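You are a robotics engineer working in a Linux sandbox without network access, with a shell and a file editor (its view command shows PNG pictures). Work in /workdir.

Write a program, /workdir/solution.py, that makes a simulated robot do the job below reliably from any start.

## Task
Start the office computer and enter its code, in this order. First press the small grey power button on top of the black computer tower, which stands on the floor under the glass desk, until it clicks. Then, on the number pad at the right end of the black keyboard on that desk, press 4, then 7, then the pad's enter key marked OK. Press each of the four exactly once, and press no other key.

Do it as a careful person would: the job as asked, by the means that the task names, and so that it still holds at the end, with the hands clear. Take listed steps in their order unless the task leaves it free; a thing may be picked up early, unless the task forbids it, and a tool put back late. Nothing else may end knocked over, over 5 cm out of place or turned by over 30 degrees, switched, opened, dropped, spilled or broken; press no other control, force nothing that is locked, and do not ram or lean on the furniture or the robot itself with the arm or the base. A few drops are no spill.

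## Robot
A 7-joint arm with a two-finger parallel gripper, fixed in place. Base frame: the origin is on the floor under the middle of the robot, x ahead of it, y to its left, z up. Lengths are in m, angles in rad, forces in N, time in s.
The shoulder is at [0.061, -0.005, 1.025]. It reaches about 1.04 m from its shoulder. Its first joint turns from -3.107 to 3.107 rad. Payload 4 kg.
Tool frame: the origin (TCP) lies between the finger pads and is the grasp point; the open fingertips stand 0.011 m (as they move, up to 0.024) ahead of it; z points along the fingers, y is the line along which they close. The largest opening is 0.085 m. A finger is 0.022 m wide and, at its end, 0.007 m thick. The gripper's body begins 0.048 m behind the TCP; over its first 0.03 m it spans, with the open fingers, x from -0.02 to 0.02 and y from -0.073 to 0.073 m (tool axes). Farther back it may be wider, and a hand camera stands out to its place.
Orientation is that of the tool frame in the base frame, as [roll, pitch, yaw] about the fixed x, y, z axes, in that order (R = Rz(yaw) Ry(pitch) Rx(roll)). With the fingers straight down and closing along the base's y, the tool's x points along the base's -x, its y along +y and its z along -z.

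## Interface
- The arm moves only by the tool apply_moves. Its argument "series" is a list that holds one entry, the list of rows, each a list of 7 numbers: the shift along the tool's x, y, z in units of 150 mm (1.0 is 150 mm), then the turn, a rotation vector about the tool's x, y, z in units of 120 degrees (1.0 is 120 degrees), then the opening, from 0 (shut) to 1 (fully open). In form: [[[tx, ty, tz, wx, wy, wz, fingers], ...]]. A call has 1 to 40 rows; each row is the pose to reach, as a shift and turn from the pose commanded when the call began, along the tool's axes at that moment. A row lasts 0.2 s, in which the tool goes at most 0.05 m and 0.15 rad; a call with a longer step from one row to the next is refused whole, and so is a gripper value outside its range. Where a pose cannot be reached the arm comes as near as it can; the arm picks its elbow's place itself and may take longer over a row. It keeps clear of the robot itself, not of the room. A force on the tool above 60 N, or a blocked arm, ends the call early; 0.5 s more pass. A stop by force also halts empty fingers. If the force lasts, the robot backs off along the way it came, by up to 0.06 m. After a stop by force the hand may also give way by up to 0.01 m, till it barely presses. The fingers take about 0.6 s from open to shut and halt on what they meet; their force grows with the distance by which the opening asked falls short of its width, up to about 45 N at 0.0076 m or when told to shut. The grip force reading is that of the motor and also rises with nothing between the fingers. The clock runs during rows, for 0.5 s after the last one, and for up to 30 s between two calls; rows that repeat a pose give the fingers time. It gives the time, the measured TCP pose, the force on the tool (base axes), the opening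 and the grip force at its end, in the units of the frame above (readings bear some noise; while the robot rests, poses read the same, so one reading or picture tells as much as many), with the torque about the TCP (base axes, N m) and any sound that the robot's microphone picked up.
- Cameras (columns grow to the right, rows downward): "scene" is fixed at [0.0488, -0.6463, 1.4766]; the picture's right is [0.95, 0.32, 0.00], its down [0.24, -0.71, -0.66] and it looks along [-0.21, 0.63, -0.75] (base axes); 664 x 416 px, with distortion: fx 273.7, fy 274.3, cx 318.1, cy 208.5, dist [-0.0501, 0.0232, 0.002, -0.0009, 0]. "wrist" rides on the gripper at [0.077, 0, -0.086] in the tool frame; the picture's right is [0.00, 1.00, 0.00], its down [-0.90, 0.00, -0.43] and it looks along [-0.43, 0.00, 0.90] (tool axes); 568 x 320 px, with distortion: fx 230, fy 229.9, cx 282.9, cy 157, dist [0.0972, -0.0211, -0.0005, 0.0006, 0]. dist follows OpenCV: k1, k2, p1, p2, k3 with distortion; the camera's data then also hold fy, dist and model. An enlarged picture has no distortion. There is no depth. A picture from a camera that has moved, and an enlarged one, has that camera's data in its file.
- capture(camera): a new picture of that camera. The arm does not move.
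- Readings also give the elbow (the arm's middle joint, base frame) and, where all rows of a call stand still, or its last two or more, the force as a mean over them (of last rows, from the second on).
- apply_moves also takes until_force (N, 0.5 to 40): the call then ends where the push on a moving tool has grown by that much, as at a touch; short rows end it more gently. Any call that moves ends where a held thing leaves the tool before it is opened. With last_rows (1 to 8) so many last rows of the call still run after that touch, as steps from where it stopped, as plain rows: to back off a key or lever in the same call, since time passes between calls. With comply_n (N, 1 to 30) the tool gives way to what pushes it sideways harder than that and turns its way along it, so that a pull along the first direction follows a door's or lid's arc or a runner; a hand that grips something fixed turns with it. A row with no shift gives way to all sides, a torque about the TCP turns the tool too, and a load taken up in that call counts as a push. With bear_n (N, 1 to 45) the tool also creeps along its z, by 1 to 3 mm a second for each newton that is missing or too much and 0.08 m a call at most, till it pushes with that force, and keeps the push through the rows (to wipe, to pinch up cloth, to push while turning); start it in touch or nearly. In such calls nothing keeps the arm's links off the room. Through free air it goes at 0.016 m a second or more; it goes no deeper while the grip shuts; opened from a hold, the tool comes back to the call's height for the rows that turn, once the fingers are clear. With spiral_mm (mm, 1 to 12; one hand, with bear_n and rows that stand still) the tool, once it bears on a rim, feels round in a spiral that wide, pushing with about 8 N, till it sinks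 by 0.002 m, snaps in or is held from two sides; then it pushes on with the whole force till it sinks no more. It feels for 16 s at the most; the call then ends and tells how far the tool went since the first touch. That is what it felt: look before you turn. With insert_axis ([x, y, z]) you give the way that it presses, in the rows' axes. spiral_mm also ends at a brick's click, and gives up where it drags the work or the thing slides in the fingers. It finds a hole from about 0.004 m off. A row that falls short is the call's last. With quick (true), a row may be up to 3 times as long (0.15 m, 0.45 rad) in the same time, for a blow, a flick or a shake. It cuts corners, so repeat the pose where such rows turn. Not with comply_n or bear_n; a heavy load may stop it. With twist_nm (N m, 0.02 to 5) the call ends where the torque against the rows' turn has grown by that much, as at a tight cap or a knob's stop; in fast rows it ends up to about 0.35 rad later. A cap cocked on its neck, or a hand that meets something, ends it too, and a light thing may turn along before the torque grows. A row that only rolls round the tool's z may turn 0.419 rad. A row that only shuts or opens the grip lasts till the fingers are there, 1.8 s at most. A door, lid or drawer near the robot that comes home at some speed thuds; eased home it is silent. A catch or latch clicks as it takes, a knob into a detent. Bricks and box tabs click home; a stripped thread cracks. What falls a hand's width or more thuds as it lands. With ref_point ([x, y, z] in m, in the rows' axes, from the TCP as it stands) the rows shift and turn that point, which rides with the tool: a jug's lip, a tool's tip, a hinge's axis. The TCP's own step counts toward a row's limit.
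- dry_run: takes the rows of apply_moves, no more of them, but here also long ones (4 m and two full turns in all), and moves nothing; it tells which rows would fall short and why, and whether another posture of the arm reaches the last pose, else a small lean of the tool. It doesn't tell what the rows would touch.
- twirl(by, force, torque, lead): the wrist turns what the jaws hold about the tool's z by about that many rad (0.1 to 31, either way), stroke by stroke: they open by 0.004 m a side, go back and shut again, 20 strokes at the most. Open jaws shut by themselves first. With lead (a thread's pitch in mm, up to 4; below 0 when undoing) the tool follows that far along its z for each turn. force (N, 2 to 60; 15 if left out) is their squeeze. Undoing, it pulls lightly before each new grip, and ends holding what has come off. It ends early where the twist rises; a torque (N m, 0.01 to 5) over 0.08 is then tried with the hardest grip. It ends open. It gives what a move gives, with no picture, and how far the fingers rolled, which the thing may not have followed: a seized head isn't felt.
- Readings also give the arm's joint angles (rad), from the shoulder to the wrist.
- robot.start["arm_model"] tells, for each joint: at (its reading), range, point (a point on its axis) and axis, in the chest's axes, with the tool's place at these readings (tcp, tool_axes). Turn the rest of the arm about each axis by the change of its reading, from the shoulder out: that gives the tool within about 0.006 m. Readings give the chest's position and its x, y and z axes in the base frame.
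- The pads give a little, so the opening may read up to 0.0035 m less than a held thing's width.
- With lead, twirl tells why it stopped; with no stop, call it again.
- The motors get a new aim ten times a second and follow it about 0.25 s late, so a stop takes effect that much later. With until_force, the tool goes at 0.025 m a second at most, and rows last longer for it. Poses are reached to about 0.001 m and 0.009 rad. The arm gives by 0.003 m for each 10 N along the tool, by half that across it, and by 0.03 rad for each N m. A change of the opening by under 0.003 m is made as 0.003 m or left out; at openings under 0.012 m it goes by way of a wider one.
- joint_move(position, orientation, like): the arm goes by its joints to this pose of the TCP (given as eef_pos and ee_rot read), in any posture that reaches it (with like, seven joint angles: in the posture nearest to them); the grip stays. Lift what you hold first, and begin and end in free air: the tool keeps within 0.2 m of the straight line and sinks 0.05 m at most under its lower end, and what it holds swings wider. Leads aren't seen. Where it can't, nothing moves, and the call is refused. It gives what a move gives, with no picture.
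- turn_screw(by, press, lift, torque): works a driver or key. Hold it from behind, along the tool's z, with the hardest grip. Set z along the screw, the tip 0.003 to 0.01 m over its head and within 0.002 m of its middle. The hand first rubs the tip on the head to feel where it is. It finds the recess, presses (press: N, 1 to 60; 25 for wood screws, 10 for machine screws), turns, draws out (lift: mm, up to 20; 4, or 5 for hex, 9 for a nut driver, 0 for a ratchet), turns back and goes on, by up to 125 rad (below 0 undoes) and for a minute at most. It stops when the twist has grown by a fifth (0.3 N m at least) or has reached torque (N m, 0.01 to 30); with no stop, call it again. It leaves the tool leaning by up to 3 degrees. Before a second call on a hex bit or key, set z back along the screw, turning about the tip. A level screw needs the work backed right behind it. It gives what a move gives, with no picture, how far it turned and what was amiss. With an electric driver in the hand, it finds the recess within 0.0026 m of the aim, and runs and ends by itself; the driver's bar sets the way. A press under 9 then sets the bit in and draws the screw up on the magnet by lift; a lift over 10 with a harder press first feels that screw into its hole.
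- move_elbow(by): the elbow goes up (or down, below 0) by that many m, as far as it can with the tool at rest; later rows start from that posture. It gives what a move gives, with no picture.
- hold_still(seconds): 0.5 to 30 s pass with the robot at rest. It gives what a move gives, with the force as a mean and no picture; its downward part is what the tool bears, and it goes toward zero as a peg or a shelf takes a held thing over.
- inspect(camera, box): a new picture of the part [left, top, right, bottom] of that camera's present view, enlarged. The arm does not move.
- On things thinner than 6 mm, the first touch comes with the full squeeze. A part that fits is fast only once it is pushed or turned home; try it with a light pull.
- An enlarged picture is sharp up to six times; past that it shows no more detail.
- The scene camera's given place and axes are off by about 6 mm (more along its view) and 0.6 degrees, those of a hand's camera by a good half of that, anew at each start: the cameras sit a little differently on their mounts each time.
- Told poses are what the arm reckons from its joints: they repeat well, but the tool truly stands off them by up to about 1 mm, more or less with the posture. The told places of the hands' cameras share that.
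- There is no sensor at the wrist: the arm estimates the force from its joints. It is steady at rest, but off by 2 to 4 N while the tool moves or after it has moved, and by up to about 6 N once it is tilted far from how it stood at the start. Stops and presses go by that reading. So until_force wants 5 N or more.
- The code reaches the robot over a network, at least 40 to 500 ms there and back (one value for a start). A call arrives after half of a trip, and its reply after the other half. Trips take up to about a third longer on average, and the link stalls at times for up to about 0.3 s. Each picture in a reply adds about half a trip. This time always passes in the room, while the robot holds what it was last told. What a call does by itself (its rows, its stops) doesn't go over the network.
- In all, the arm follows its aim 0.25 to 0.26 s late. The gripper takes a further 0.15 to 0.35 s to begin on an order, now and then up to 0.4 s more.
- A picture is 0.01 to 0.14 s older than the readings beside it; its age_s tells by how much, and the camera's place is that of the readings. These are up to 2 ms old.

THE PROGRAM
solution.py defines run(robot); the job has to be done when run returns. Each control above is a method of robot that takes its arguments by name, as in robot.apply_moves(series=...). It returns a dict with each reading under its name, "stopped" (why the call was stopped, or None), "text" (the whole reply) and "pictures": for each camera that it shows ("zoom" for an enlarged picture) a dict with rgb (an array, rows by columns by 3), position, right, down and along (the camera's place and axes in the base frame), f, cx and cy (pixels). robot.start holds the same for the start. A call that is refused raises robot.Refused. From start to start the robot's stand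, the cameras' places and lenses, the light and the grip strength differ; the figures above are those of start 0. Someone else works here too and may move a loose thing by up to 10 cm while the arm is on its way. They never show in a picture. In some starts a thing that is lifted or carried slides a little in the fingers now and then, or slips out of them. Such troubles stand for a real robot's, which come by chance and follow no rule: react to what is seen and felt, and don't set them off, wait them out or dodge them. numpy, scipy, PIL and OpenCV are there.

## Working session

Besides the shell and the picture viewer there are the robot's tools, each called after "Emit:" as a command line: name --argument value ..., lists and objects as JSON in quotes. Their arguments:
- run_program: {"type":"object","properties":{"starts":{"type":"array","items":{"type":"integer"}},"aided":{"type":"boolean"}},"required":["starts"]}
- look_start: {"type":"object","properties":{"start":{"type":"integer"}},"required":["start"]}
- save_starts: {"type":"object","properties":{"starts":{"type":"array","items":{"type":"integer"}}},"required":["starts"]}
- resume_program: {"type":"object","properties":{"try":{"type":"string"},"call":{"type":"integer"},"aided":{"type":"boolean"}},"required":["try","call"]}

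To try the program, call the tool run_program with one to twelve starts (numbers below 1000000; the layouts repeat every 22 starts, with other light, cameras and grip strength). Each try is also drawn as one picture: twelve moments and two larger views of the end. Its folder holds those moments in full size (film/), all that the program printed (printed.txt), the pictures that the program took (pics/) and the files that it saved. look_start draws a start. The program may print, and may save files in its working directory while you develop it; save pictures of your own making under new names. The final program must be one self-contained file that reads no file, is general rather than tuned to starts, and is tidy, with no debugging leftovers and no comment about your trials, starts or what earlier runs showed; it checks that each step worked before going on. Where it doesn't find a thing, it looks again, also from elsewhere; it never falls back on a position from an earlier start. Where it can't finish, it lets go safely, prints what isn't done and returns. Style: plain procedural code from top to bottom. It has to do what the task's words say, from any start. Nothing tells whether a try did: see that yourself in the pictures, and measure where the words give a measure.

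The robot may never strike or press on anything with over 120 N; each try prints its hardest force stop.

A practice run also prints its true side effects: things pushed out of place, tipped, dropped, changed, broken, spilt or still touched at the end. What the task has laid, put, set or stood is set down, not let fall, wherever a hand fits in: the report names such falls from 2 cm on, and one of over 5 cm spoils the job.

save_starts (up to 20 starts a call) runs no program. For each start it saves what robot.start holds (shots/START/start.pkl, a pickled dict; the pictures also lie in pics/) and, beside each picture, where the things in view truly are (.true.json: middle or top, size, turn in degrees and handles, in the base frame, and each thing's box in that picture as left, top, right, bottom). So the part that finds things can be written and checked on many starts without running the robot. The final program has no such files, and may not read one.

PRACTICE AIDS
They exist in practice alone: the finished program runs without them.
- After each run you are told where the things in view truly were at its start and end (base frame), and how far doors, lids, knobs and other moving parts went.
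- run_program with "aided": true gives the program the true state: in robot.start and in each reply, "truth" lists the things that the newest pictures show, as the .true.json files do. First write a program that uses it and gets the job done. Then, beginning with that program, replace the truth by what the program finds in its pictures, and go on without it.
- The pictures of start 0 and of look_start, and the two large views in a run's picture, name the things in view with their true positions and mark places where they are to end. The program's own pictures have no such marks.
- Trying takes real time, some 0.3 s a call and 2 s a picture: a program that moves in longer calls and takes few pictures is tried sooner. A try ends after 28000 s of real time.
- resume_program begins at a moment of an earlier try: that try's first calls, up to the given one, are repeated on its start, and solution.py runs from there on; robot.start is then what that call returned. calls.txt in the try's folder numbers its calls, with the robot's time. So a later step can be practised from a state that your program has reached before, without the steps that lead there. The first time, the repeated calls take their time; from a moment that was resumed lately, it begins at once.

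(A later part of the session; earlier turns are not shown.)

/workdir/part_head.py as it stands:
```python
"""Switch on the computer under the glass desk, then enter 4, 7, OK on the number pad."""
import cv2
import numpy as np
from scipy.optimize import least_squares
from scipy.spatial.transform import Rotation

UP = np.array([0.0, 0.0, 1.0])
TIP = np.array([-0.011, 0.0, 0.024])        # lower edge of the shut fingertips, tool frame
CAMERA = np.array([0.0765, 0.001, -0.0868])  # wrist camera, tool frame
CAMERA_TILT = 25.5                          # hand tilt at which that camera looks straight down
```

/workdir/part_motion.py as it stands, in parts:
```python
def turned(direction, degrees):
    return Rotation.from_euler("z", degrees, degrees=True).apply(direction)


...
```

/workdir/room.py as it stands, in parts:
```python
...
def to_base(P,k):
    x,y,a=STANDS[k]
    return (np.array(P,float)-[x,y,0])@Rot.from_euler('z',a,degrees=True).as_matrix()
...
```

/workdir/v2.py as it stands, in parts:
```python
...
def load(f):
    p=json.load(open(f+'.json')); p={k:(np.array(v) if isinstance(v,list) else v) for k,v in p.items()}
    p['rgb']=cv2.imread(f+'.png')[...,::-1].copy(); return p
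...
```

```bash
cd /workdir; sed -n '/^def go/,$p' solution.py; cat room.py; cat v2.py; cat mont.py; cat lib_explore.py; cat lib2.py
```

```text
def go(robot, place, axes, point=TIP, swing=0.0):
    """Bring a point of the tool to place. Tells whether the arm had a way there."""
    tcp = place - axes @ point
    for extra in (0.0, -0.2, 0.2):
        angles = posture(robot, tcp, axes, swing + extra)
        try:
            reading = robot.joint_move(position=tcp.tolist(), like=angles.tolist(),
                                       orientation=Rotation.from_matrix(axes).as_euler("xyz").tolist())
        except robot.Refused as e:
            print('refused', e)
            continue
        print('go', np.round(place,3), np.round(angles,2), np.abs(angles-reading['joint angles']).max().round(2), np.round((tool_pose(reading)[0]-tcp)*1000,1), reading['clock'], reading['stopped'])
        if reading["stopped"]:
            raise RuntimeError("the arm was stopped: " + reading["stopped"])
        return True
    return False
import pickle
LOG={}
def proj(pic,P):
    d=np.array(P)-pic['position']; z=d@pic['along']
    x,y=d@pic['right']/z,d@pic['down']/z
    k=pic['dist'];r2=x*x+y*y;s=1+k[0]*r2+k[1]*r2*r2
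    return np.array([pic['cx']+pic['f']*x*s,pic['cy']+pic['fy']*y*s])
def wide(robot,tag):
    p=robot.capture(camera='wrist')['pictures']['wrist']; LOG[tag]=p; return p
def zoom(robot,tag,pic,P,mag):
    u,v=proj(pic,P); w,h=568/mag,320/mag
    l=np.clip(u-w/2,0,568-w);t=np.clip(v-h/2,0,320-h)
    LOG[tag]=robot.inspect(camera='wrist',box=[int(l),int(t),int(l+w),int(t+h)])['pictures']['zoom']
def run(robot):
    p,R=tool_pose(robot.start)
    dz=1.08-p[2]
    robot.apply_moves(series=[[[*(R.T@UP*dz*k/4/0.15).tolist(),0,0,0,0] for k in range(1,5)]+[[*(R.T@UP*dz/0.15).tolist(),0,0,0,0]]*3])
    T={t['name']:t for t in robot.start['truth']}
    wide(robot,'first')
    sh=np.array([0.06,0,0])
    if 'computer power key' in T: B=np.array(T['computer power key']['handles'][0])
    else: B=np.array([0.59,0.29,0.375])
    n=turned([1.,0,0],45 if B[0]<0.4 else 0); l=np.cross(UP,n)
    E=B*[1,1,0]-0.094*n; F=E-l*((E-sh)@l)
    K=B+0.089*n-0.608*l+0.396*UP
    LOG['B']=B;LOG['n']=n
    near=hand_axes(-n,0)
    go(robot,F+0.25*l-0.06*n+1.09*UP,near,CAMERA); wide(robot,'edge1')
    go(robot,F+0.25*l-0.2*n+1.09*UP,near,CAMERA); w=wide(robot,'edge2')
    for i,v in enumerate((0,0.3,-0.3)): zoom(robot,f'tile{i}',w,F+(0.25+v)*l+0.07*n+0.4*UP,4)
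    go(robot,E+0.12*l-0.2*n+1.09*UP,near,CAMERA); w=wide(robot,'second'); zoom(robot,'secondz',w,B,6)
    for i,v in enumerate((0.1,-0.1)):
        go(robot,E+v*l-0.1*n+1.09*UP,near,CAMERA); wide(robot,f'wall{i}')
    path=[(-.15,1.0,10,0),(-.16,.76,18,0),(-.15,.50,18,.1),(-.05,.43,30,.15),(.0,.42,40,.15),(.045,.41,45,.15)]
    for i,(u,z,t,s) in enumerate(path):
        A=hand_axes(n,t); P=E+u*n+z*UP
        go(robot,P,A,swing=s)
        if i>=2:
            w=wide(robot,f'lane{i}')
            zoom(robot,f'pad{i}',w,P-A@TIP+A@[0.011,0,0.004],3)
            if i>=3: zoom(robot,f'btn{i}',w,B,5)
    for u,z,t,s in path[-2::-1]: go(robot,E+u*n+z*UP,hand_axes(n,t),swing=s)
    A=hand_axes(n,CAMERA_TILT)
    go(robot,F+0.13*n+1.15*UP,A,CAMERA); w=wide(robot,'desk')
    for i,v in enumerate((0,-0.3,0.3)): zoom(robot,f'ktile{i}',w,F+v*l+0.2*n+0.77*UP,2)
    C=K-0.028*l-0.01*n
    go(robot,C-0.045*n+0.18*UP,A,CAMERA); w=wide(robot,'close'); zoom(robot,'closez',w,C+0.015*n,2)
    go(robot,K+0.02*n+0.008*UP,A); w=wide(robot,'hover'); zoom(robot,'hoverz',w,K+0.055*n-0.03*-l,2)
    go(robot,C-0.045*n+0.25*UP,A,CAMERA)
    LOG['start']=robot.start
    pickle.dump(LOG,open('log.pkl','wb'))
import numpy as np,pickle,json
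from scipy.spatial.transform import Rotation as Rot
STANDS={'A':(0.05,0.05,-45),'B':(0,0,0),'C':(0.05,0,0),'D':(0.1,-0.05,0)}
LAY='ABCABCABDBDDDCCCCCDCCC'
def to_base(P,k):
    x,y,a=STANDS[k]
    return (np.array(P,float)-[x,y,0])@Rot.from_euler('z',a,degrees=True).as_matrix()
def to_room(P,k):
    x,y,a=STANDS[k]
    return np.array(P,float)@Rot.from_euler('z',a,degrees=True).as_matrix().T+[x,y,0]
from lib_explore import *
import json
def load(f):
    p=json.load(open(f+'.json')); p={k:(np.array(v) if isinstance(v,list) else v) for k,v in p.items()}
    p['rgb']=cv2.imread(f+'.png')[...,::-1].copy(); return p
def flat(pic,c,r,u,half,px):
    xs=np.arange(-half[0],half[0]+1)*px; ys=np.arange(-half[1],half[1]+1)*px
    P=c+xs[None,:,None]*r-ys[:,None,None]*u
    uv=proj(pic,P.reshape(-1,3)).reshape(2,len(ys),len(xs)).astype(np.float32)
    return cv2.remap(pic['rgb'],uv[0],uv[1],cv2.INTER_LINEAR)
def grid(im,step):
    im=im.copy();h,w=im.shape[:2]
    for k in range(-40,41):
        for (a,b) in (((w//2+k*step,0),(w//2+k*step,h)),((0,h//2+k*step),(w,h//2+k*step))):
            o=im.copy();cv2.line(o,a,b,(255,0,0) if k==0 else (0,255,255),1);im=cv2.addWeighted(o,.3,im,.7,0)
    return im
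if __name__=='__main__':
    for s in range(6):
        st=pickle.load(open(f'shots/{s}/start.pkl','rb')); p,R=pose(st); w=st['pictures']['wrist']
        A=np.array([w['right'],w['down'],w['along']]); print(np.round(R.T@(w['position']-p),4),np.round((A@R).ravel(),3),w['f'])
    out=[]
    for f in ('runs/003_start1/pics/010_zoom','runs/004_start4/pics/024_zoom'):
        pic=load(f);B=np.array([pic['right'],pic['down'],pic['along']])
        Rt=B.T@A@R; pt=pic['position']-Rt@R.T@(w['position']-p)
        out.append(grid(flat(pic,pt+Rt@[0.011,0,0],Rt[:,1],Rt[:,2],(250,400),0.0001),50))
    a=np.radians(-91);r=np.array([np.cos(a),np.sin(a),0]);u=np.array([-r[1],r[0],0])
    k=flat(load('runs/003_start1/pics/007_zoom'),np.array([.729,-.318,.771])+r*.028,r,u,(350,400),0.00015)
    b=grid(flat(load('runs/004_start4/pics/020_zoom'),np.array([.64,.29,.375]),np.array([0,-1.,0]),np.array([1.,0,0]),(180,400),0.0001),50)
    cv2.imwrite('pics/a.png',np.hstack(out+[k,b])[...,::-1])
import sys
from PIL import Image
out,cols,scale=sys.argv[1],int(sys.argv[2]),float(sys.argv[3]); ims=[Image.open(f).convert('RGB') for f in sys.argv[4:]]
ims=[i.resize((int(i.width*scale),int(i.height*scale)),Image.LANCZOS) for i in ims]
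w=max(i.width for i in ims);h=max(i.height for i in ims)
M=Image.new('RGB',(w*cols,h*((len(ims)+cols-1)//cols)))
for k,i in enumerate(ims): M.paste(i,(k%cols*w,k//cols*h))
M.save(out); print([i.size for i in ims])
import numpy as np, pickle, cv2
from scipy.spatial.transform import Rotation as Rot
LOG=[]
def pose(r):
    return np.array(r['eef_pos'],float), Rot.from_euler('xyz',r['ee_rot']).as_matrix()
def fk(model,q,chest=(0,0,1.0248)):
    T=np.eye(4); pts=[]; axs=[]
    for a,p,ax,qi in zip(model['at'],model['point'],model['axis'],q):
        p=np.array(p);ax=np.array(ax)/np.linalg.norm(ax)
        pts.append(T[:3,:3]@p+T[:3,3]+chest); axs.append(T[:3,:3]@ax)
        M=np.eye(4); M[:3,:3]=Rot.from_rotvec(ax*(qi-a)).as_matrix(); M[:3,3]=p-M[:3,:3]@p
        T=T@M
    return T[:3,:3]@model['tcp']+T[:3,3]+chest, T[:3,:3]@np.array(model['tool_axes']).T, np.array(pts), np.array(axs)
def ik(model,p,R,q0,qpref=None):
    from scipy.optimize import least_squares
    lo,hi=np.array(model['range']).T
    qpref=q0 if qpref is None else qpref
    def f(q):
        P,Rr,_,_=fk(model,q)
        return np.r_[(P-p)*10,Rot.from_matrix(Rr@R.T).as_rotvec()*3,0.02*(q-qpref)]
    s=least_squares(f,np.clip(q0,lo+.02,hi-.02),bounds=(lo+.01,hi-.01))
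    return s.x,np.linalg.norm(s.fun[:6])
def toolR(heading,tilt,roll=0.0):
    """fingers tilted towards heading; roll 0: camera on the far/top side"""
    h=np.array([np.cos(heading),np.sin(heading),0]);up=np.array([0,0,1.])
    z=h*np.sin(tilt)-up*np.cos(tilt); x=h*np.cos(tilt)+up*np.sin(tilt)
    return np.c_[x,np.cross(z,x),z]@Rot.from_rotvec([0,0,roll]).as_matrix()
def show(tag,r):
    print(tag,'|',r['text'].replace('\n',' ; '))
def snap(robot,tag,cam='wrist',box=None):
    r=robot.capture(camera=cam) if box is None else robot.inspect(camera=cam,box=box)
    LOG.append((tag,r)); return r
def jm(robot,st,p,R,qpref=None):
    m=robot.start['arm_model']
    q0=np.array(st['joint angles']) if qpref is None else np.array(qpref)
    q,e=ik(m,np.array(p),R,q0)
    r=robot.joint_move(position=[float(v) for v in p],orientation=Rot.from_matrix(R).as_euler('xyz').tolist(),like=q.tolist())
    print('jm',np.round(q,3),round(e,4)); show('jm',r)
    return r
def save(name='log.pkl'):
    pickle.dump(LOG,open(name,'wb'))
def rows_to(st,p,R,grip,step=0.03,ang=0.1):
    p0,R0=pose(st)
    d=R0.T@(np.array(p)-p0); w=Rot.from_matrix(R0.T@R).as_rotvec()
    n=int(max(1,np.ceil(np.linalg.norm(d)/step),np.ceil(np.linalg.norm(w)/ang)))
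    return [[*(d*k/n/0.15),*(w*k/n/np.radians(120)),grip] for k in range(1,n+1)]
def mv(robot,st,p,R,grip,**kw):
    rows=[[float(v) for v in r] for r in rows_to(st,p,R,grip)]
    r=robot.apply_moves(series=[rows],**kw)
    print('mv',np.round(p,3),'->',r['eef_pos'],r['ee_rot'],'q',r['joint angles'],'el',r['elbow'],'F',r['ft_force'],r['stopped'])
    return r
def proj(pic,P):
    d=np.array(P)-pic['position']; z=d@pic['along']
    x,y=d@pic['right']/z,d@pic['down']/z
    if 'dist' in pic:
        k=pic['dist'];r2=x*x+y*y;s=1+k[0]*r2+k[1]*r2*r2
        x,y=x*s+2*k[2]*x*y+k[3]*(r2+2*x*x),y*s+k[2]*(r2+2*y*y)+2*k[3]*x*y
    return np.array([pic['cx']+pic['f']*x,pic['cy']+pic.get('fy',pic['f'])*y])
def zoom_on(robot,tag,pic,P,w):
    u,v=proj(pic,P); h=w*320/568
    l=np.clip(u-w/2,0,568-w);t=np.clip(v-h/2,0,320-h)
    return snap(robot,tag,box=[int(l),int(t),int(l+w),int(t+h)])
from scipy.optimize import least_squares
TIP=np.array([-0.011,0,0.024])
def solve(m,p,R,toward):
    lo,hi=np.array(m['range']).T
    P0,R0,J,_=fk(m,m['at'])
    sh=J[1]; upper=np.linalg.norm(J[3]-J[1]); fore=np.linalg.norm(J[5]-J[3])
    w=p+R@R0.T@(J[5]-P0)
    D=np.linalg.norm(w-sh); a=(w-sh)/D
    along=(upper**2-fore**2+D*D)/(2*D)
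    side=toward-a*(toward@a); side/=np.linalg.norm(side)
    el=sh+a*along+side*np.sqrt(max(0,upper**2-along**2))
    def f(q):
        P,Rr,pts,_=fk(m,q)
        return np.r_[(P-p)*10,Rot.from_matrix(Rr@R.T).as_rotvec()*3,(pts[3]-el)*1.0]
    out=[]
    for bend in (0.8,-0.8):
        s=np.array([np.arctan2(w[1]-sh[1],w[0]-sh[0]),np.arccos((el-sh)[2]/upper),0,1.6,0,bend,0])
        r=least_squares(f,s,bounds=(lo+.05,hi-.05))
        out.append((r.cost*1000+abs(r.x[4])+abs(r.x[6]),r.x))
    return min(out,key=lambda t:t[0])[1]
def go(robot,tip,R,toward):
    p=np.array(tip)-R@TIP
    q=solve(robot.start['arm_model'],p,R,np.array(toward,float))
    r=robot.joint_move(position=p.tolist(),orientation=Rot.from_matrix(R).as_euler('xyz').tolist(),like=q.tolist())
    print('go',np.round(q,2),'->',r['joint angles'],'el',r['elbow'],'err',np.round((np.array(r['eef_pos'])-p)*1000,1),r['clock'],r['ft_force'],r['stopped'])
    return r
def tip_of(r):
    p,R=pose(r); return p+R@TIP
def short(r):
    return ' ; '.join(l for l in r['text'].split('\n') if not l.startswith(('chest','joint','elbow','grasp','gripper')))
def vert(robot,st,dzs,**kw):
    p,R=pose(st)
    rows=[[*(R.T@[0,0,dz]/0.15).tolist(),0,0,0,0] for dz in dzs]
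    r=robot.apply_moves(series=[rows],**kw)
    print('vert tip',np.round(tip_of(r),4),short(r),[(t['name'],t['now']) for t in r.get('truth',[]) if abs(t.get('now',0))>1e-4])
    return r
```

```bash
cd /workdir; cat > ds.py <<'E'
import pickle,numpy as np,cv2
from room import *
S=[0,1,2,3,8,10,13,19,22,23,11,15]
def L(s): return pickle.load(open(f'runs/006_start{s}/log.pkl','rb'))
def sheet(ims,cols,name,scale=1):
    ims=[np.dstack([i]*3) if i.ndim==2 else i for i in ims]
    ims=[cv2.resize(np.clip(i,0,255).astype(np.uint8),None,fx=scale,fy=scale,interpolation=cv2.INTER_AREA if scale<1 else cv2.INTER_CUBIC) for i in ims]
    h=max(i.shape[0] for i in ims);w=max(i.shape[1] for i in ims)
    M=np.zeros((h*((len(ims)+cols-1)//cols),w*cols,3),np.uint8)
    for k,i in enumerate(ims): M[k//cols*h:k//cols*h+i.shape[0],k%cols*w:k%cols*w+i.shape[1]]=i
    cv2.imwrite('pics/'+name+'.png',M[...,::-1])
E
python -c "
from ds import *
d=L(1); print(d.keys()); print({k:v for k,v in d['tile0'].items() if k!='rgb'}); print({k:v for k,v in d['first'].items() if k!='rgb'})
sheet([d[k]['rgb'] for k in ['first','edge1','edge2','tile0','tile1','tile2','second','secondz','wall0','wall1','lane2','lane3']],3,'a')
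sheet([d[k]['rgb'] for k in ['lane5','pad3','pad5','btn3','btn4','btn5','desk','ktile0','ktile1','close','closez','hoverz']],3,'b')
"
```

```text
dict_keys(['first', 'B', 'n', 'edge1', 'edge2', 'tile0', 'tile1', 'tile2', 'second', 'secondz', 'wall0', 'wall1', 'lane2', 'pad2', 'lane3', 'pad3', 'btn3', 'lane4', 'pad4', 'btn4', 'lane5', 'pad5', 'btn5', 'desk', 'ktile0', 'ktile1', 'ktile2', 'close', 'closez', 'hover', 'hoverz', 'start'])
{'position': array([0.3461, 0.2498, 1.0901]), 'right': array([0.0022, 1.    , 0.0018]), 'down': array([ 0.9019, -0.0029,  0.432 ]), 'along': array([ 4.320e-01,  6.000e-04, -9.019e-01]), 'f': 921.6, 'cx': 287.6, 'cy': 230.9, 'age_s': 0.093}
{'position': array([ 0.373 , -0.0951,  1.1666]), 'right': array([ 7.e-04,  1.e+00, -2.e-04]), 'down': array([ 9.031e-01, -5.000e-04,  4.295e-01]), 'along': array([ 4.295e-01, -5.000e-04, -9.031e-01]), 'f': 230.0, 'cx': 282.9, 'cy': 157.0, 'fy': 229.9, 'dist': array([ 0.0972, -0.0211, -0.0005,  0.0006,  0.    ]), 'model': 'radial', 'age_s': 0.093}
```

View /workdir/pics/a.png

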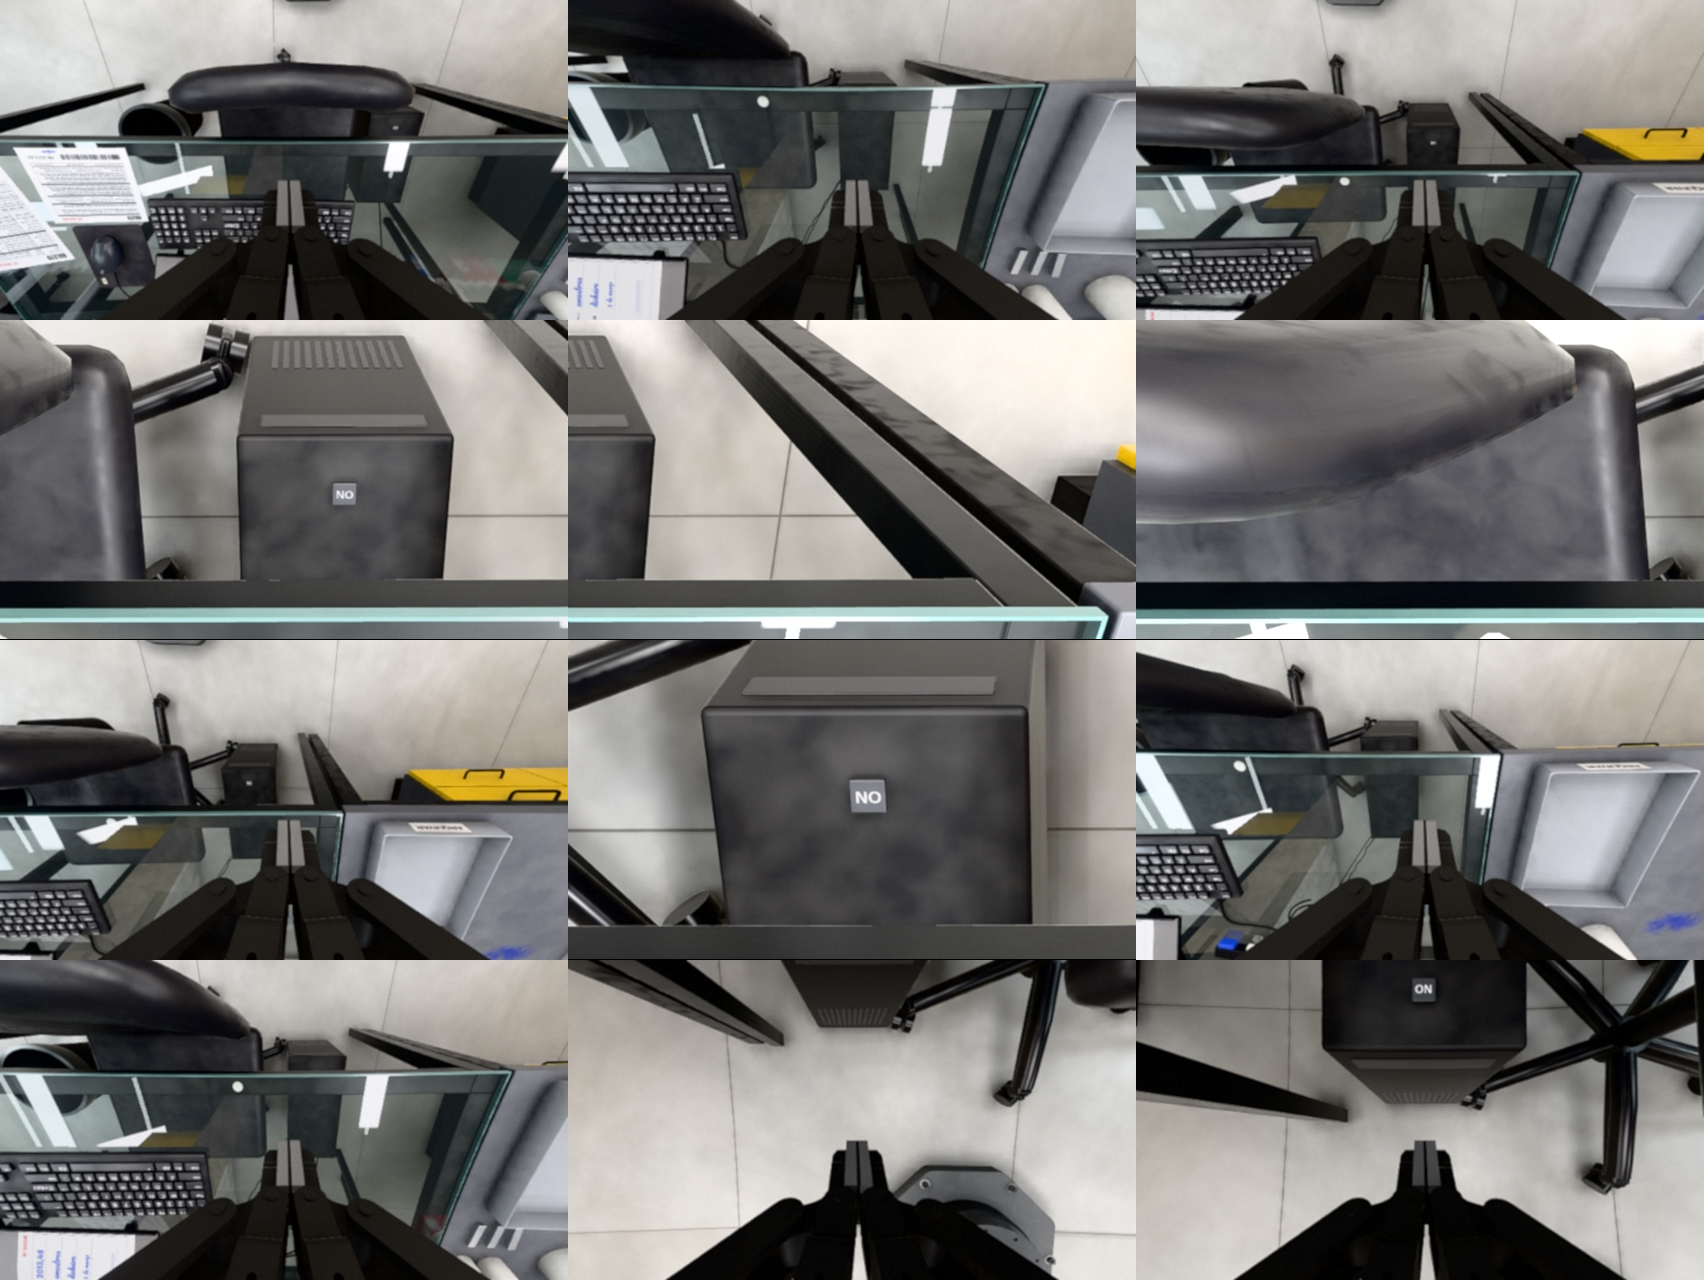

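View /workdir/pics/b.png

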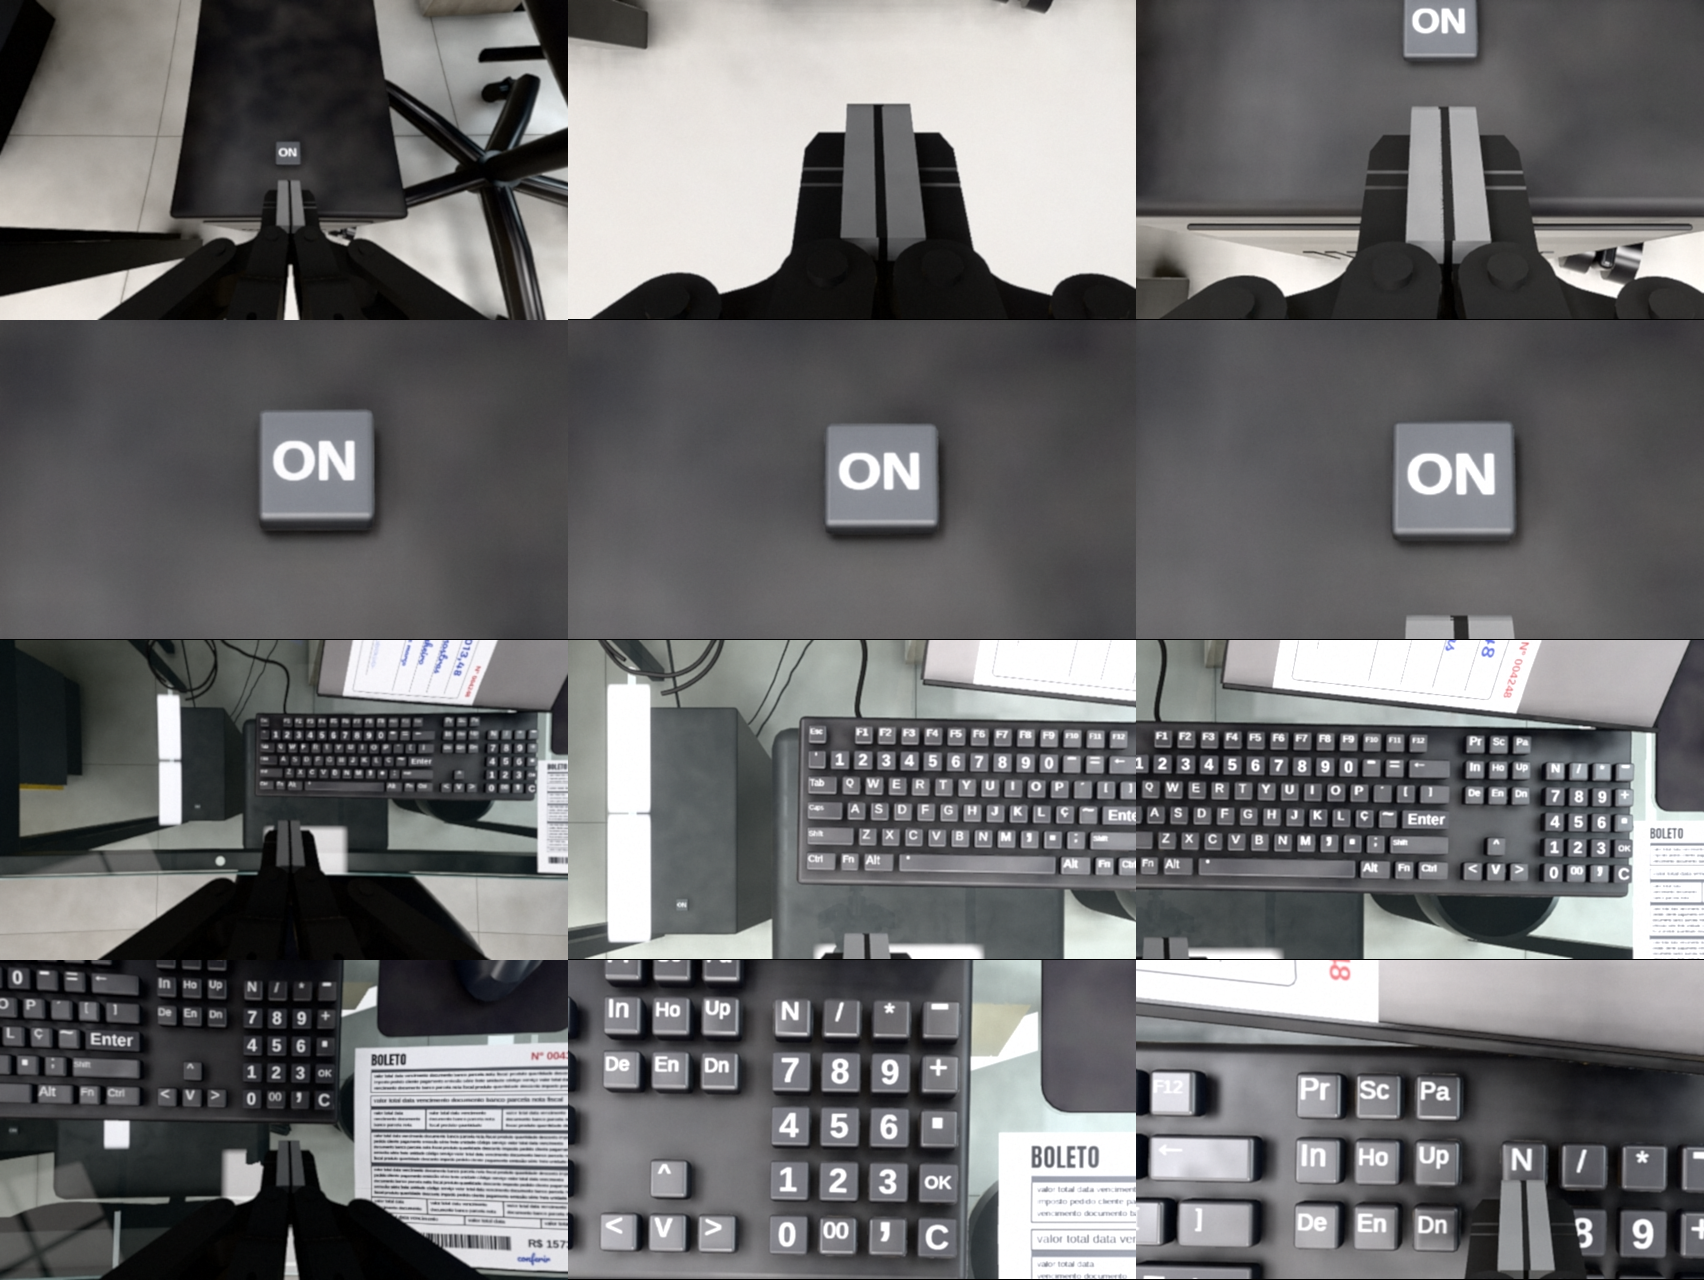

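```bash
cd /workdir; cat > part_vision.py <<'E'


def pixels(picture, points):
    """Columns and rows at which points of the base frame show in a picture."""
    rays = points - picture["position"]
    depth = np.maximum(rays @ picture["along"], 1e-3)
    x, y = rays @ picture["right"] / depth, rays @ picture["down"] / depth
    k1, k2 = picture.get("dist", (0.0, 0.0))[:2]
    spread = np.minimum(x * x + y * y, 2.5)
    focal = picture["f"] * (1 + k1 * spread + k2 * spread ** 2)
    return picture["cx"] + focal * x, picture["cy"] + focal * y


def plane(middle, ahead, shape, step, normal=UP):
    """A grid of points round middle, laid out like a picture whose top is ahead."""
    rows, columns = (step * (np.arange(count) - (count - 1) / 2) for count in shape)
    return middle + columns[:, None] * np.cross(ahead, normal) - rows[:, None, None] * ahead


def sample(picture, points, image=None):
    """What a picture (or an image made from it) shows at points; 0 outside of it."""
    if image is None:
        image = picture["rgb"].mean(axis=2)
    return map_coordinates(image, pixels(picture, points)[::-1], order=1).astype(np.float32)
E
cat > t_edge.py <<'E'
from ds import *
from scipy.ndimage import map_coordinates
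exec(open('part_head.py').read()); exec(open('part_motion.py').read()); exec(open('part_vision.py').read())
def glass_edge(picture, height, facing, spread):
    rgb = cv2.GaussianBlur(picture["rgb"].astype(np.float32), (0, 0), 1.0)
    ridge = cv2.morphologyEx(rgb[..., 1] - rgb[..., 0], cv2.MORPH_TOPHAT, np.ones((9, 9), np.uint8))
    points = plane(picture["position"] * [1, 1, 0] + height * UP, facing, (500, 500), 0.002)
    v=sample(picture, points, ridge)
    points = points[v > THR]
    best = (0, None, None)
    for angle in np.arange(-spread, spread + 0.1, 0.5):
        normal = turned(facing, angle)
        votes, limits = np.histogram(points @ normal, bins=np.arange(0.25, 0.9, 0.002))
        votes=np.convolve(votes,np.ones(3),'same')
        if votes.max() > best[0]:
            best = (votes.max(), normal, limits[votes.argmax()] + 0.001)
    return best,v
ims=[]
for THR in (6,10,14):
  print(THR)
  for s in S:
    d=L(s); n=d['n']; k=LAY[s%22]; true=to_base([0.546,0,0.75],k)@n
    out=[]
    for tag,f,sp in (('first',np.array([1.,0,0]),60),('edge1',n,5),('edge2',n,5)):
        (v,nn,dist),im=glass_edge(d[tag],0.75,f,sp)
        out.append('%4d %5.1f %5.1f'%(v,np.degrees(np.arcsin(np.cross(n,nn)[2])),(dist-true)*1000))
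        if THR==10 and tag=='first': ims.append(im*10)
    print(s,k,' | '.join(out))
sheet(ims,4,'a',0.7)
E
python t_edge.py
```

```text
6
0 A  884  -0.5   3.0 |  733  -0.5  -1.0 |  981  -0.5  -3.0
1 B 1390   0.0  -7.0 |  785   0.0  -5.0 |  964   0.0  -7.0
2 C 1016   0.5  -1.0 |  758   0.0   1.0 |  992   0.5  -1.0
3 A  679  -0.5  -5.0 |  584  -0.5  -7.0 |  980  -0.5  -9.0
8 D  175  -0.5  -1.0 |  584  -0.5  -1.0 |  986   0.0  -1.0
10 D 1135   0.0  -7.0 |  713   0.0  -5.0 |  875   0.0  -5.0
13 C 1010   0.0   1.0 |  748  -0.5   1.0 |  966   0.0   1.0
19 C  881   0.0  -7.0 |  753   0.0  -7.0 |  948   0.0  -9.0
22 A  917   0.0  -1.0 |  654  -0.5  -3.0 |  975  -0.5  -7.0
23 B 1323   0.0  -5.0 |  752   0.0  -5.0 |  989   0.0  -7.0
11 D  707  -0.5  -1.0 |  836  -0.5  -5.0 |  933  -0.5  -7.0
15 C 1346   0.0  -3.0 |  798   0.0  -3.0 | 1013   0.0  -3.0
10
0 A  563   0.0  -1.0 |  488  -0.5  -1.0 |  838  -0.5  -5.0
1 B  902   0.0  -7.0 |  466   0.0  -5.0 |  785   0.0  -7.0
2 C  505   0.5  -1.0 |  616   0.0   1.0 |  823   0.0  -5.0
3 A  117  -1.0  -7.0 |  248  -0.5  -7.0 |  637  -0.5  -9.0
8 D   44 -37.5 -37.0 |  246  -0.5  -1.0 |  651  -0.5  -3.0
10 D  609   0.0  -5.0 |  402   0.0  -5.0 |  600   0.0  -3.0
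13 C  537   0.0   1.0 |  547   0.0   1.0 |  850  -0.5  -1.0
19 C  401   0.0  -7.0 |  462   0.0  -7.0 |  710   0.0  -9.0
22 A  530  -0.5  -3.0 |  422  -0.5  -3.0 |  821  -0.5  -9.0
23 B  829   0.0  -5.0 |  452   0.0  -5.0 |  893   0.0  -7.0
11 D  132  -0.5  -3.0 |  492  -0.5  -5.0 |  660  -0.5  -7.0
15 C  988   0.0  -3.0 |  532   0.0  -3.0 |  899   0.0  -3.0
14
0 A  240   0.5  -1.0 |  199  -0.5  -3.0 |  518  -0.5  -3.0
1 B  276   0.0  -9.0 |  182  -1.0  -7.0 |  467   0.0  -7.0
2 C   23   0.0  -1.0 |  276   0.0   1.0 |  627   0.0  -3.0
3 A    3 -45.5 -239.0 |   26  -2.0  -9.0 |  276  -0.5 -11.0
8 D   20 -46.0 -189.0 |   50  -2.0  -5.0 |  267   0.0  -1.0
10 D  347   0.0  -5.0 |   51  -1.0  -7.0 |  321   0.0  -5.0
13 C   72  -0.5   3.0 |  288  -0.5   1.0 |  588  -0.5  -1.0
19 C   31  -4.0   5.0 |  157  -1.0  -9.0 |  222   0.0  -9.0
22 A  145   0.0  -3.0 |   71  -1.5  -3.0 |  436   0.0  -7.0
23 B  211   0.0  -7.0 |  158  -0.5  -7.0 |  547   0.0  -5.0
11 D   55 -45.5 125.0 |  148  -1.0  -7.0 |  308  -1.0  -9.0
15 C  320   0.0  -3.0 |  249   0.0  -1.0 |  719   0.0  -3.0
```

View /workdir/pics/a.png

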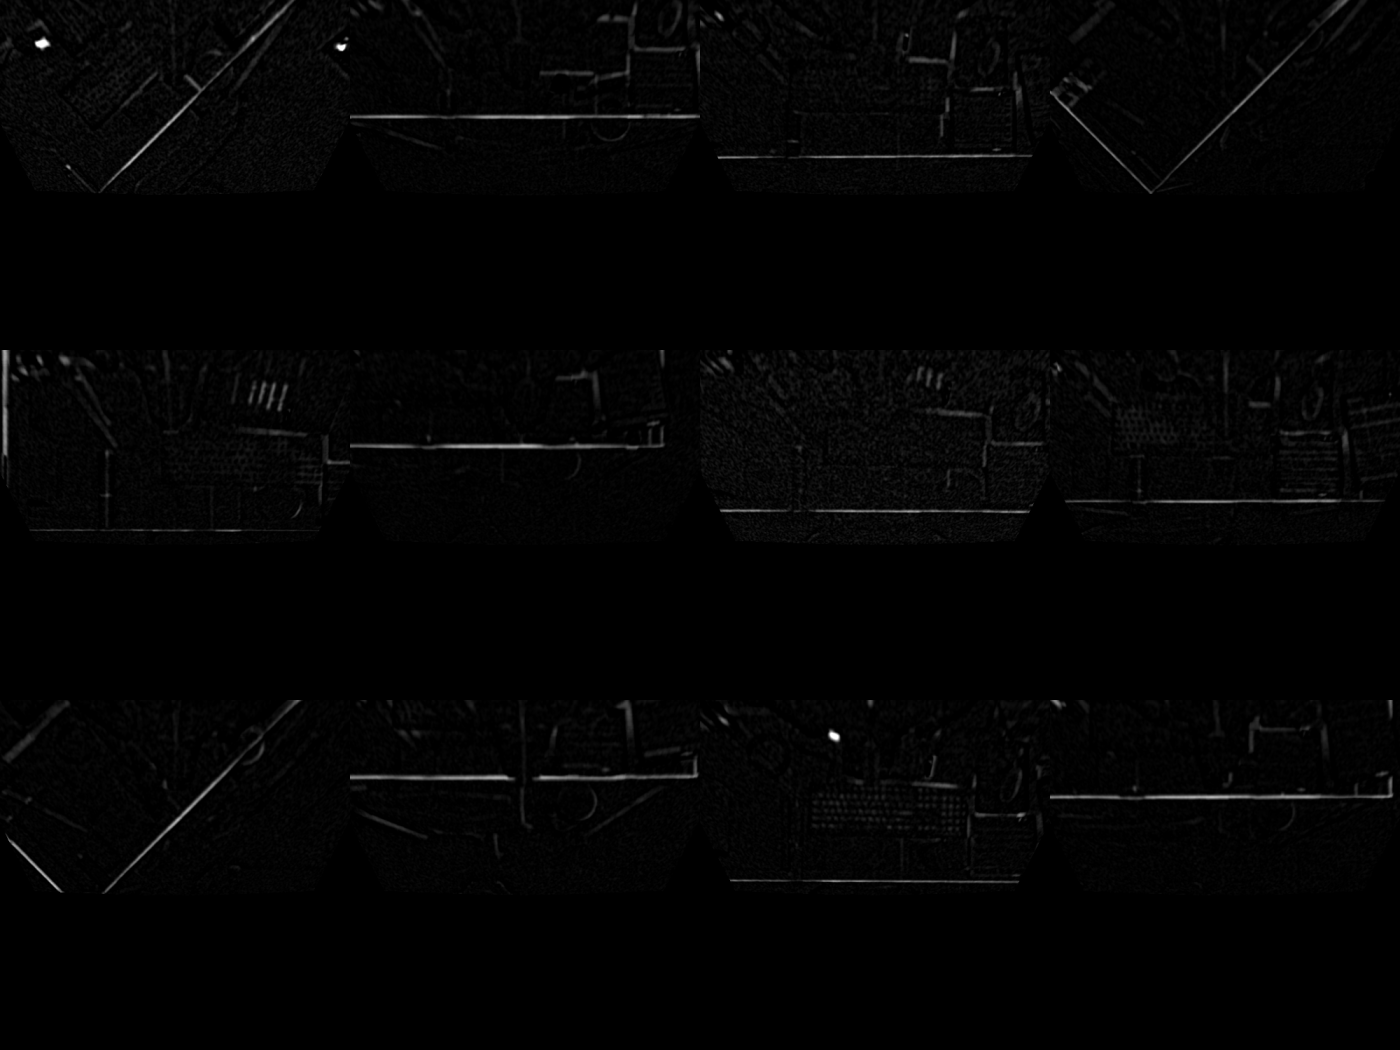

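```bash
cd /workdir; cat >> part_vision.py <<'E'


def paint_box(canvas, x, y, width, height, level):
    """Fill a box on a canvas; millimetres from its middle, x to the right and y upward."""
    rows, columns = canvas.shape
    left, top = round(columns / 2 + (x - width / 2) * FINE), round(rows / 2 - (y + height / 2) * FINE)
    canvas[top:top + round(height * FINE), left:left + round(width * FINE)] = level


def paint_label(canvas, x, y, width, height, text):
    """Write bold white text so that it fills a box."""
    ink = np.zeros((200, 400), np.uint8)
    cv2.putText(ink, text, (30, 150), cv2.FONT_HERSHEY_SIMPLEX, 4, 255, 20)
    left, top, wide, high = cv2.boundingRect(ink)
    ink = cv2.resize(ink[top:top + high, left:left + wide], (round(width * FINE), round(height * FINE)))
    layer = np.zeros_like(canvas)
    paint_box(layer, x, y, width, height, ink / 255)
    np.maximum(canvas, layer, out=canvas)


def blank(width, height):
    return np.zeros((round(height * FINE), round(width * FINE)), np.float32)


def button_pattern():
    canvas = blank(40, 40)
    paint_box(canvas, 0, 0, 19.5, 19.5, 0.3)
    paint_label(canvas, 0, 0, 14, 7, "ON")
    return canvas


def keypad_pattern():
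    canvas = blank(76, 82)
    for label in KEYS:
        x, y = 1000 * key_offset(label)
        width, height = LABEL_SIZES.get(label, (6.8, 9.2))
        paint_label(canvas, x, y, width, height, label)
    return canvas


def key_offset(label):
    column, row = KEYS[label]
    return np.array([(column - 1.5) * 0.01867, (row - 1.5) * 0.0205])


def shrunk(pattern, step):
    scale = 1 / (1000 * step * FINE)
    small = cv2.resize(pattern, None, fx=scale, fy=scale, interpolation=cv2.INTER_AREA)
    return cv2.GaussianBlur(small, (0, 0), 0.8)


def search(picture, pattern, middles, aheads, size, step):
    """Best likeness to a level pattern round any of the middles: score, place, direction."""
    template = shrunk(pattern, step)
    grey = picture["rgb"].mean(axis=2)
    best = (-1.0, None, None)
    for middle in middles:
        for ahead in aheads:
            points = plane(middle, ahead, [round(side / step) for side in size], step)
            scores = cv2.matchTemplate(sample(picture, points, grey), template, cv2.TM_CCOEFF_NORMED)
            row, column = np.unravel_index(scores.argmax(), scores.shape)
            if scores.max() > best[0]:
                rows, columns = template.shape
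                place = points[row:row + rows, column:column + columns].mean(axis=(0, 1))
                best = (scores.max(), place, ahead)
    return best


def evened(image):
    image = image - image.mean()
    return image.ravel() / (np.linalg.norm(image) + 1e-6)


def settle(pictures, pattern, place, ahead, step):
    """Fit a level pattern's place, height and direction to all pictures at once."""
    template = shrunk(pattern, step)
    greys = [picture["rgb"].mean(axis=2) for picture in pictures]

    def misfit(change):
        points = plane(place + change[:3] / 1000, turned(ahead, change[3]), template.shape, step)
        return np.concatenate([evened(sample(picture, points, grey).astype(float)) - evened(template)
                               for picture, grey in zip(pictures, greys)])

    fit = least_squares(misfit, np.zeros(4), max_nfev=40, x_scale=[1,1,5,1])
    return 1 - fit.cost / len(pictures), place + fit.x[:3] / 1000, turned(ahead, fit.x[3])
E
sed -i 's/, order=1).astype(np.float32)/, order=1)/; s/cv2.matchTemplate(sample(picture, points, grey), /cv2.matchTemplate(np.float32(sample(picture, points, grey)), /; s/sample(picture, points, grey).astype(float)/sample(picture, points, grey)/' part_vision.py
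cat > tv.py <<'E'
from ds import *
import time
from scipy.ndimage import map_coordinates
FINE=10
KEYS={"7":(0,3),"8":(1,3),"9":(2,3),"4":(0,2),"5":(1,2),"6":(2,2),"1":(0,1),"2":(1,1),"3":(2,1),"OK":(3,1),"0":(0,0),"C":(3,0)}
LABEL_SIZES={"OK":(10.1,5.0),"C":(8.7,9.3)}
exec(open('part_head.py').read()); exec(open('part_motion.py').read()); exec(open('part_vision.py').read())
def hit(p,z,u=284,v=160):
    r=p['along']+p['right']*(u-p['cx'])/p['f']+p['down']*(v-p['cy'])/p['f']
    return p['position']+r*(z-p['position'][2])/r[2]
E
cat > t_btn.py <<'E'
from tv import *
BP=button_pattern()
sheet([BP*255,keypad_pattern()*255],2,'a',0.6)
for s in S:
    d=L(s); n=d['n']; B=d['B']; out=[]; t=time.time()
    for i in range(3):
        p=d[f'tile{i}']
        sc,pl,a=search(p,BP,[hit(p,z) for z in np.arange(0.2,0.61,0.05)],[n],(0.35,0.6),0.001)
        out.append('%.2f %s'%(sc,np.round((pl-B)*1000)))
        if i==0: first=pl
    p=d['secondz']; c=d['tile0']['position']
    sc,pl,a=search(p,BP,[c+(first-c)*(z-c[2])/(first[2]-c[2]) for z in np.arange(0.2,0.61,0.01)],[n],(0.046,0.046),0.001)
    sc2,pl2,a2=settle([d['tile0'],p],BP,pl,n,0.0005)
    print(s,*out,'| %.2f'%sc,np.round((pl-B)*1000),'%.2f'%sc2,np.round((pl2-B)*1000,1),'%.1f'%np.degrees(np.cross(n,a2)[2]),'%.1fs'%(time.time()-t))
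E
python t_btn.py
```

```text
0 0.99 [-218.  -84.  225.] 1.00 [-491.  325. -125.] 1.00 [ 351. -444.   75.] | 0.00 [-245.   41. -175.] 0.50 [-245.4   40.6 -175. ] 0.0 0.4s
1 0.96 [  6.   9. -25.] 1.00 [-135.  550.  -75.] 1.00 [   1. -542.  125.] | 0.93 [  3.   6. -15.] 0.95 [-2.9  8.  -1.8] -1.0 0.4s
2 0.94 [-183.  138.   75.] 1.00 [-129.  556.  -75.] 1.00 [ -37. -588.   25.] | 0.00 [-136.  211. -175.] 0.50 [-136.3  210.8 -175. ] 0.0 0.3s
3 0.95 [-213.  -96.  225.] 1.00 [-449.  190.   75.] 1.00 [ -39. -230.   75.] | 0.00 [-237.   18. -175.] 0.50 [-236.8   17.8 -175. ] 0.0 0.3s
8 0.93 [-210.   56.  175.] 1.00 [-132.  510.  -75.] 1.00 [  -9. -685.  -25.] | 0.00 [-152.  154. -175.] 0.50 [-152.1  153.5 -175. ] 0.0 0.3s
10 1.00 [-239.   33.  225.] 1.00 [-38. 482. -25.] 1.00 [-199. -182.   75.] | 0.00 [-191.  136. -175.] 0.50 [-191.3  136.  -175. ] 0.0 0.3s
13 1.00 [-151. -249.  125.] 1.00 [-115.  587. -125.] 1.00 [ -28. -539.  125.] | 0.00 [ -75. -353. -175.] 0.50 [ -74.5 -353.1 -175. ] 0.0 0.3s
19 1.00 [-216.   91.  225.] 1.00 [-100.  608. -175.] 1.00 [-174. -150.   25.] | 0.00 [-150.  201. -175.] 0.50 [-150.1  200.5 -175. ] 0.0 0.3s
22 0.97 [-243.  -34.  125.] 1.00 [-481.  300.  -75.] 1.00 [ -46. -234.  125.] | 0.00 [-273.   71. -175.] 0.50 [-272.5   70.9 -175. ] 0.0 0.3s
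23 1.00 [-214.   96.  175.] 1.00 [-129.  555.  -75.] 0.96 [ -38. -583.   25.] | 0.00 [-159.  188. -175.] 0.50 [-158.5  188.  -175. ] 0.0 0.3s
11 0.98 [-251.   29.  225.] 1.00 [-146.  480.  -25.] 1.00 [-102. -570.  125.] | 0.00 [-213.  129. -175.] 0.50 [-213.2  129.2 -175. ] 0.0 0.3s
15 0.96 [-127. -311.  -75.] 1.00 [-131.  551.  -75.] 1.00 [  14. -574.   75.] | 0.00 [-103. -343. -175.] 0.50 [-102.6 -342.6 -175. ] 0.0 0.3s
```

View /workdir/pics/a.png

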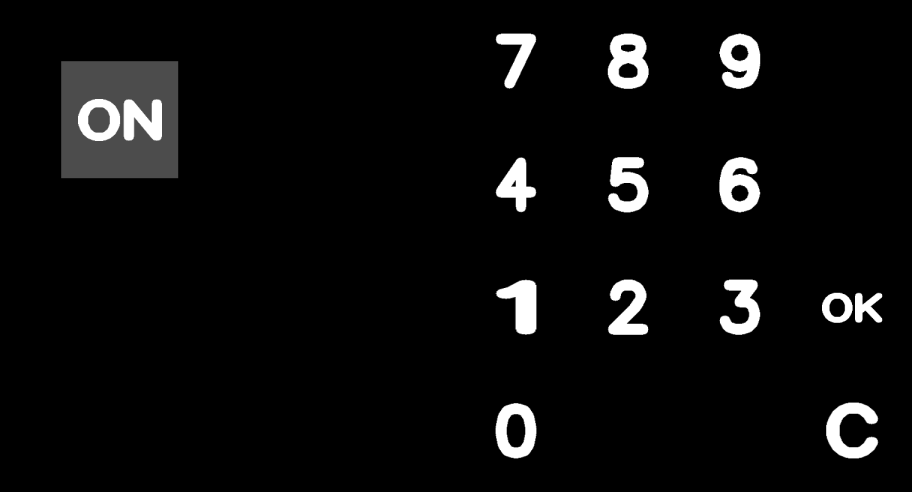

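```bash
cd /workdir; python -c "import cv2,scipy,numpy;print(cv2.__version__,scipy.__version__,numpy.__version__)"; python - <<'E'
s=open('part_vision.py').read()
s=s.replace('''def paint_label(canvas, x, y, width, height, text):
    """Write bold white text so that it fills a box."""''','''def paint_label(canvas, x, y, height, text):
    """Write bold white text of a given height on a canvas."""''')
s=s.replace('''    ink = cv2.resize(ink[top:top + high, left:left + wide], (round(width * FINE), round(height * FINE)))
''','''    width = height * wide / high
    ink = cv2.resize(ink[top:top + high, left:left + wide], (round(width * FINE), round(height * FINE)))
''')
s=s.replace('paint_label(canvas, 0, 0, 14, 7, "ON")','paint_label(canvas, 0, 0, 7, "ON")')
s=s.replace('''        width, height = LABEL_SIZES.get(label, (6.8, 9.2))
        paint_label(canvas, x, y, width, height, label)''','''        paint_label(canvas, x, y, 9.2 if len(label) == 1 else 5.0, label)''')
s=s.replace('''            scores = cv2.matchTemplate(np.float32(sample(picture, points, grey)), template, cv2.TM_CCOEFF_NORMED)
''','''            grain = 8 * (np.indices(points.shape[:2]).sum(axis=0) % 2)  # keeps blank areas from matching
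            view = np.float32(sample(picture, points, grey) + grain)
            scores = cv2.matchTemplate(view, template, cv2.TM_CCOEFF_NORMED)
''')
open('part_vision.py','w').write(s)
E
sed -i 's/"0":(0,0),/"0":(0,0),"00":(1,0),/' tv.py; python t_btn.py
```

```text
4.12.0 1.16.1 2.3.5
0 0.86 [ 11.  12. -25.] 0.65 [28. 88. 75.] 0.65 [ 395. -321.  125.] | 0.84 [  9.   6. -15.] 0.85 [ 4.4  4.5 -2.7] -0.5 0.6s
1 0.93 [  6.   9. -25.] 0.66 [142. 551. -25.] 0.65 [ -12. -430.  225.] | 0.90 [  3.   6. -15.] 0.91 [-3.3  7.8 -1.2] -0.2 0.4s
2 0.89 [ 13.   3. -25.] 0.63 [ -7. 345. 225.] 0.66 [  21. -107.  175.] | 0.89 [2. 3. 5.] 0.89 [ 5.6  1.3 -4.9] -0.0 0.5s
3 0.82 [  2.   9. -25.] 0.60 [ 37. 102.  25.] 0.62 [151. -14.  25.] | 0.82 [  0.   2. -15.] 0.80 [-2.9  1.3 -6. ] 0.5 0.5s
8 0.89 [ 16.   8. -25.] 0.88 [-5.  2. 25.] 0.64 [ 112. -175.   25.] | 0.87 [ 8.  4. -5.] 0.88 [4.6 4.8 2.1] -0.5 0.5s
10 0.92 [  9.   6. -25.] 0.92 [  9.   7. -25.] 0.66 [  20. -159.  175.] | 0.91 [-3.  3.  5.] 0.90 [-2.7  2.9  3.5] 0.0 0.4s
13 0.92 [ 20.  -0. -25.] 0.62 [144.  47. -25.] 0.63 [ 144. -129.  -25.] | 0.91 [ 6. -2.  5.] 0.90 [ 7.5 -2.4  3.4] 0.1 0.4s
19 0.92 [  4.  -1. -25.] 0.65 [-11. 346. 225.] 0.64 [ -56. -239. -175.] | 0.91 [-3. -4. -5.] 0.90 [-6.8 -2.2  4.6] -0.2 0.4s
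22 0.92 [  5.   9. -25.] 0.61 [ 70. 153. -75.] 0.66 [ 131. -200. -175.] | 0.91 [-5.  2.  5.] 0.90 [  1.3   3.9 -10. ] -0.5 0.4s
23 0.92 [-11.  -2.  25.] 0.68 [ 51. 428. 125.] 0.64 [  -8. -429.  225.] | 0.90 [ 2. -3. -5.] 0.91 [-1.9 -1.2  3.1] -0.4 0.4s
11 0.92 [-8.  2. 25.] 0.92 [ 13.   9. -25.] 0.66 [  46. -163.  125.] | 0.91 [ 3.  5. -5.] 0.89 [ 2.   4.8 -0.9] -0.7 0.4s
15 0.90 [ 10.   7. -25.] 0.69 [109. 510.  25.] 0.67 [  21. -108.  175.] | 0.89 [ 3.  4. -5.] 0.89 [-1.   4.9  2.1] -0.4 0.4s
```

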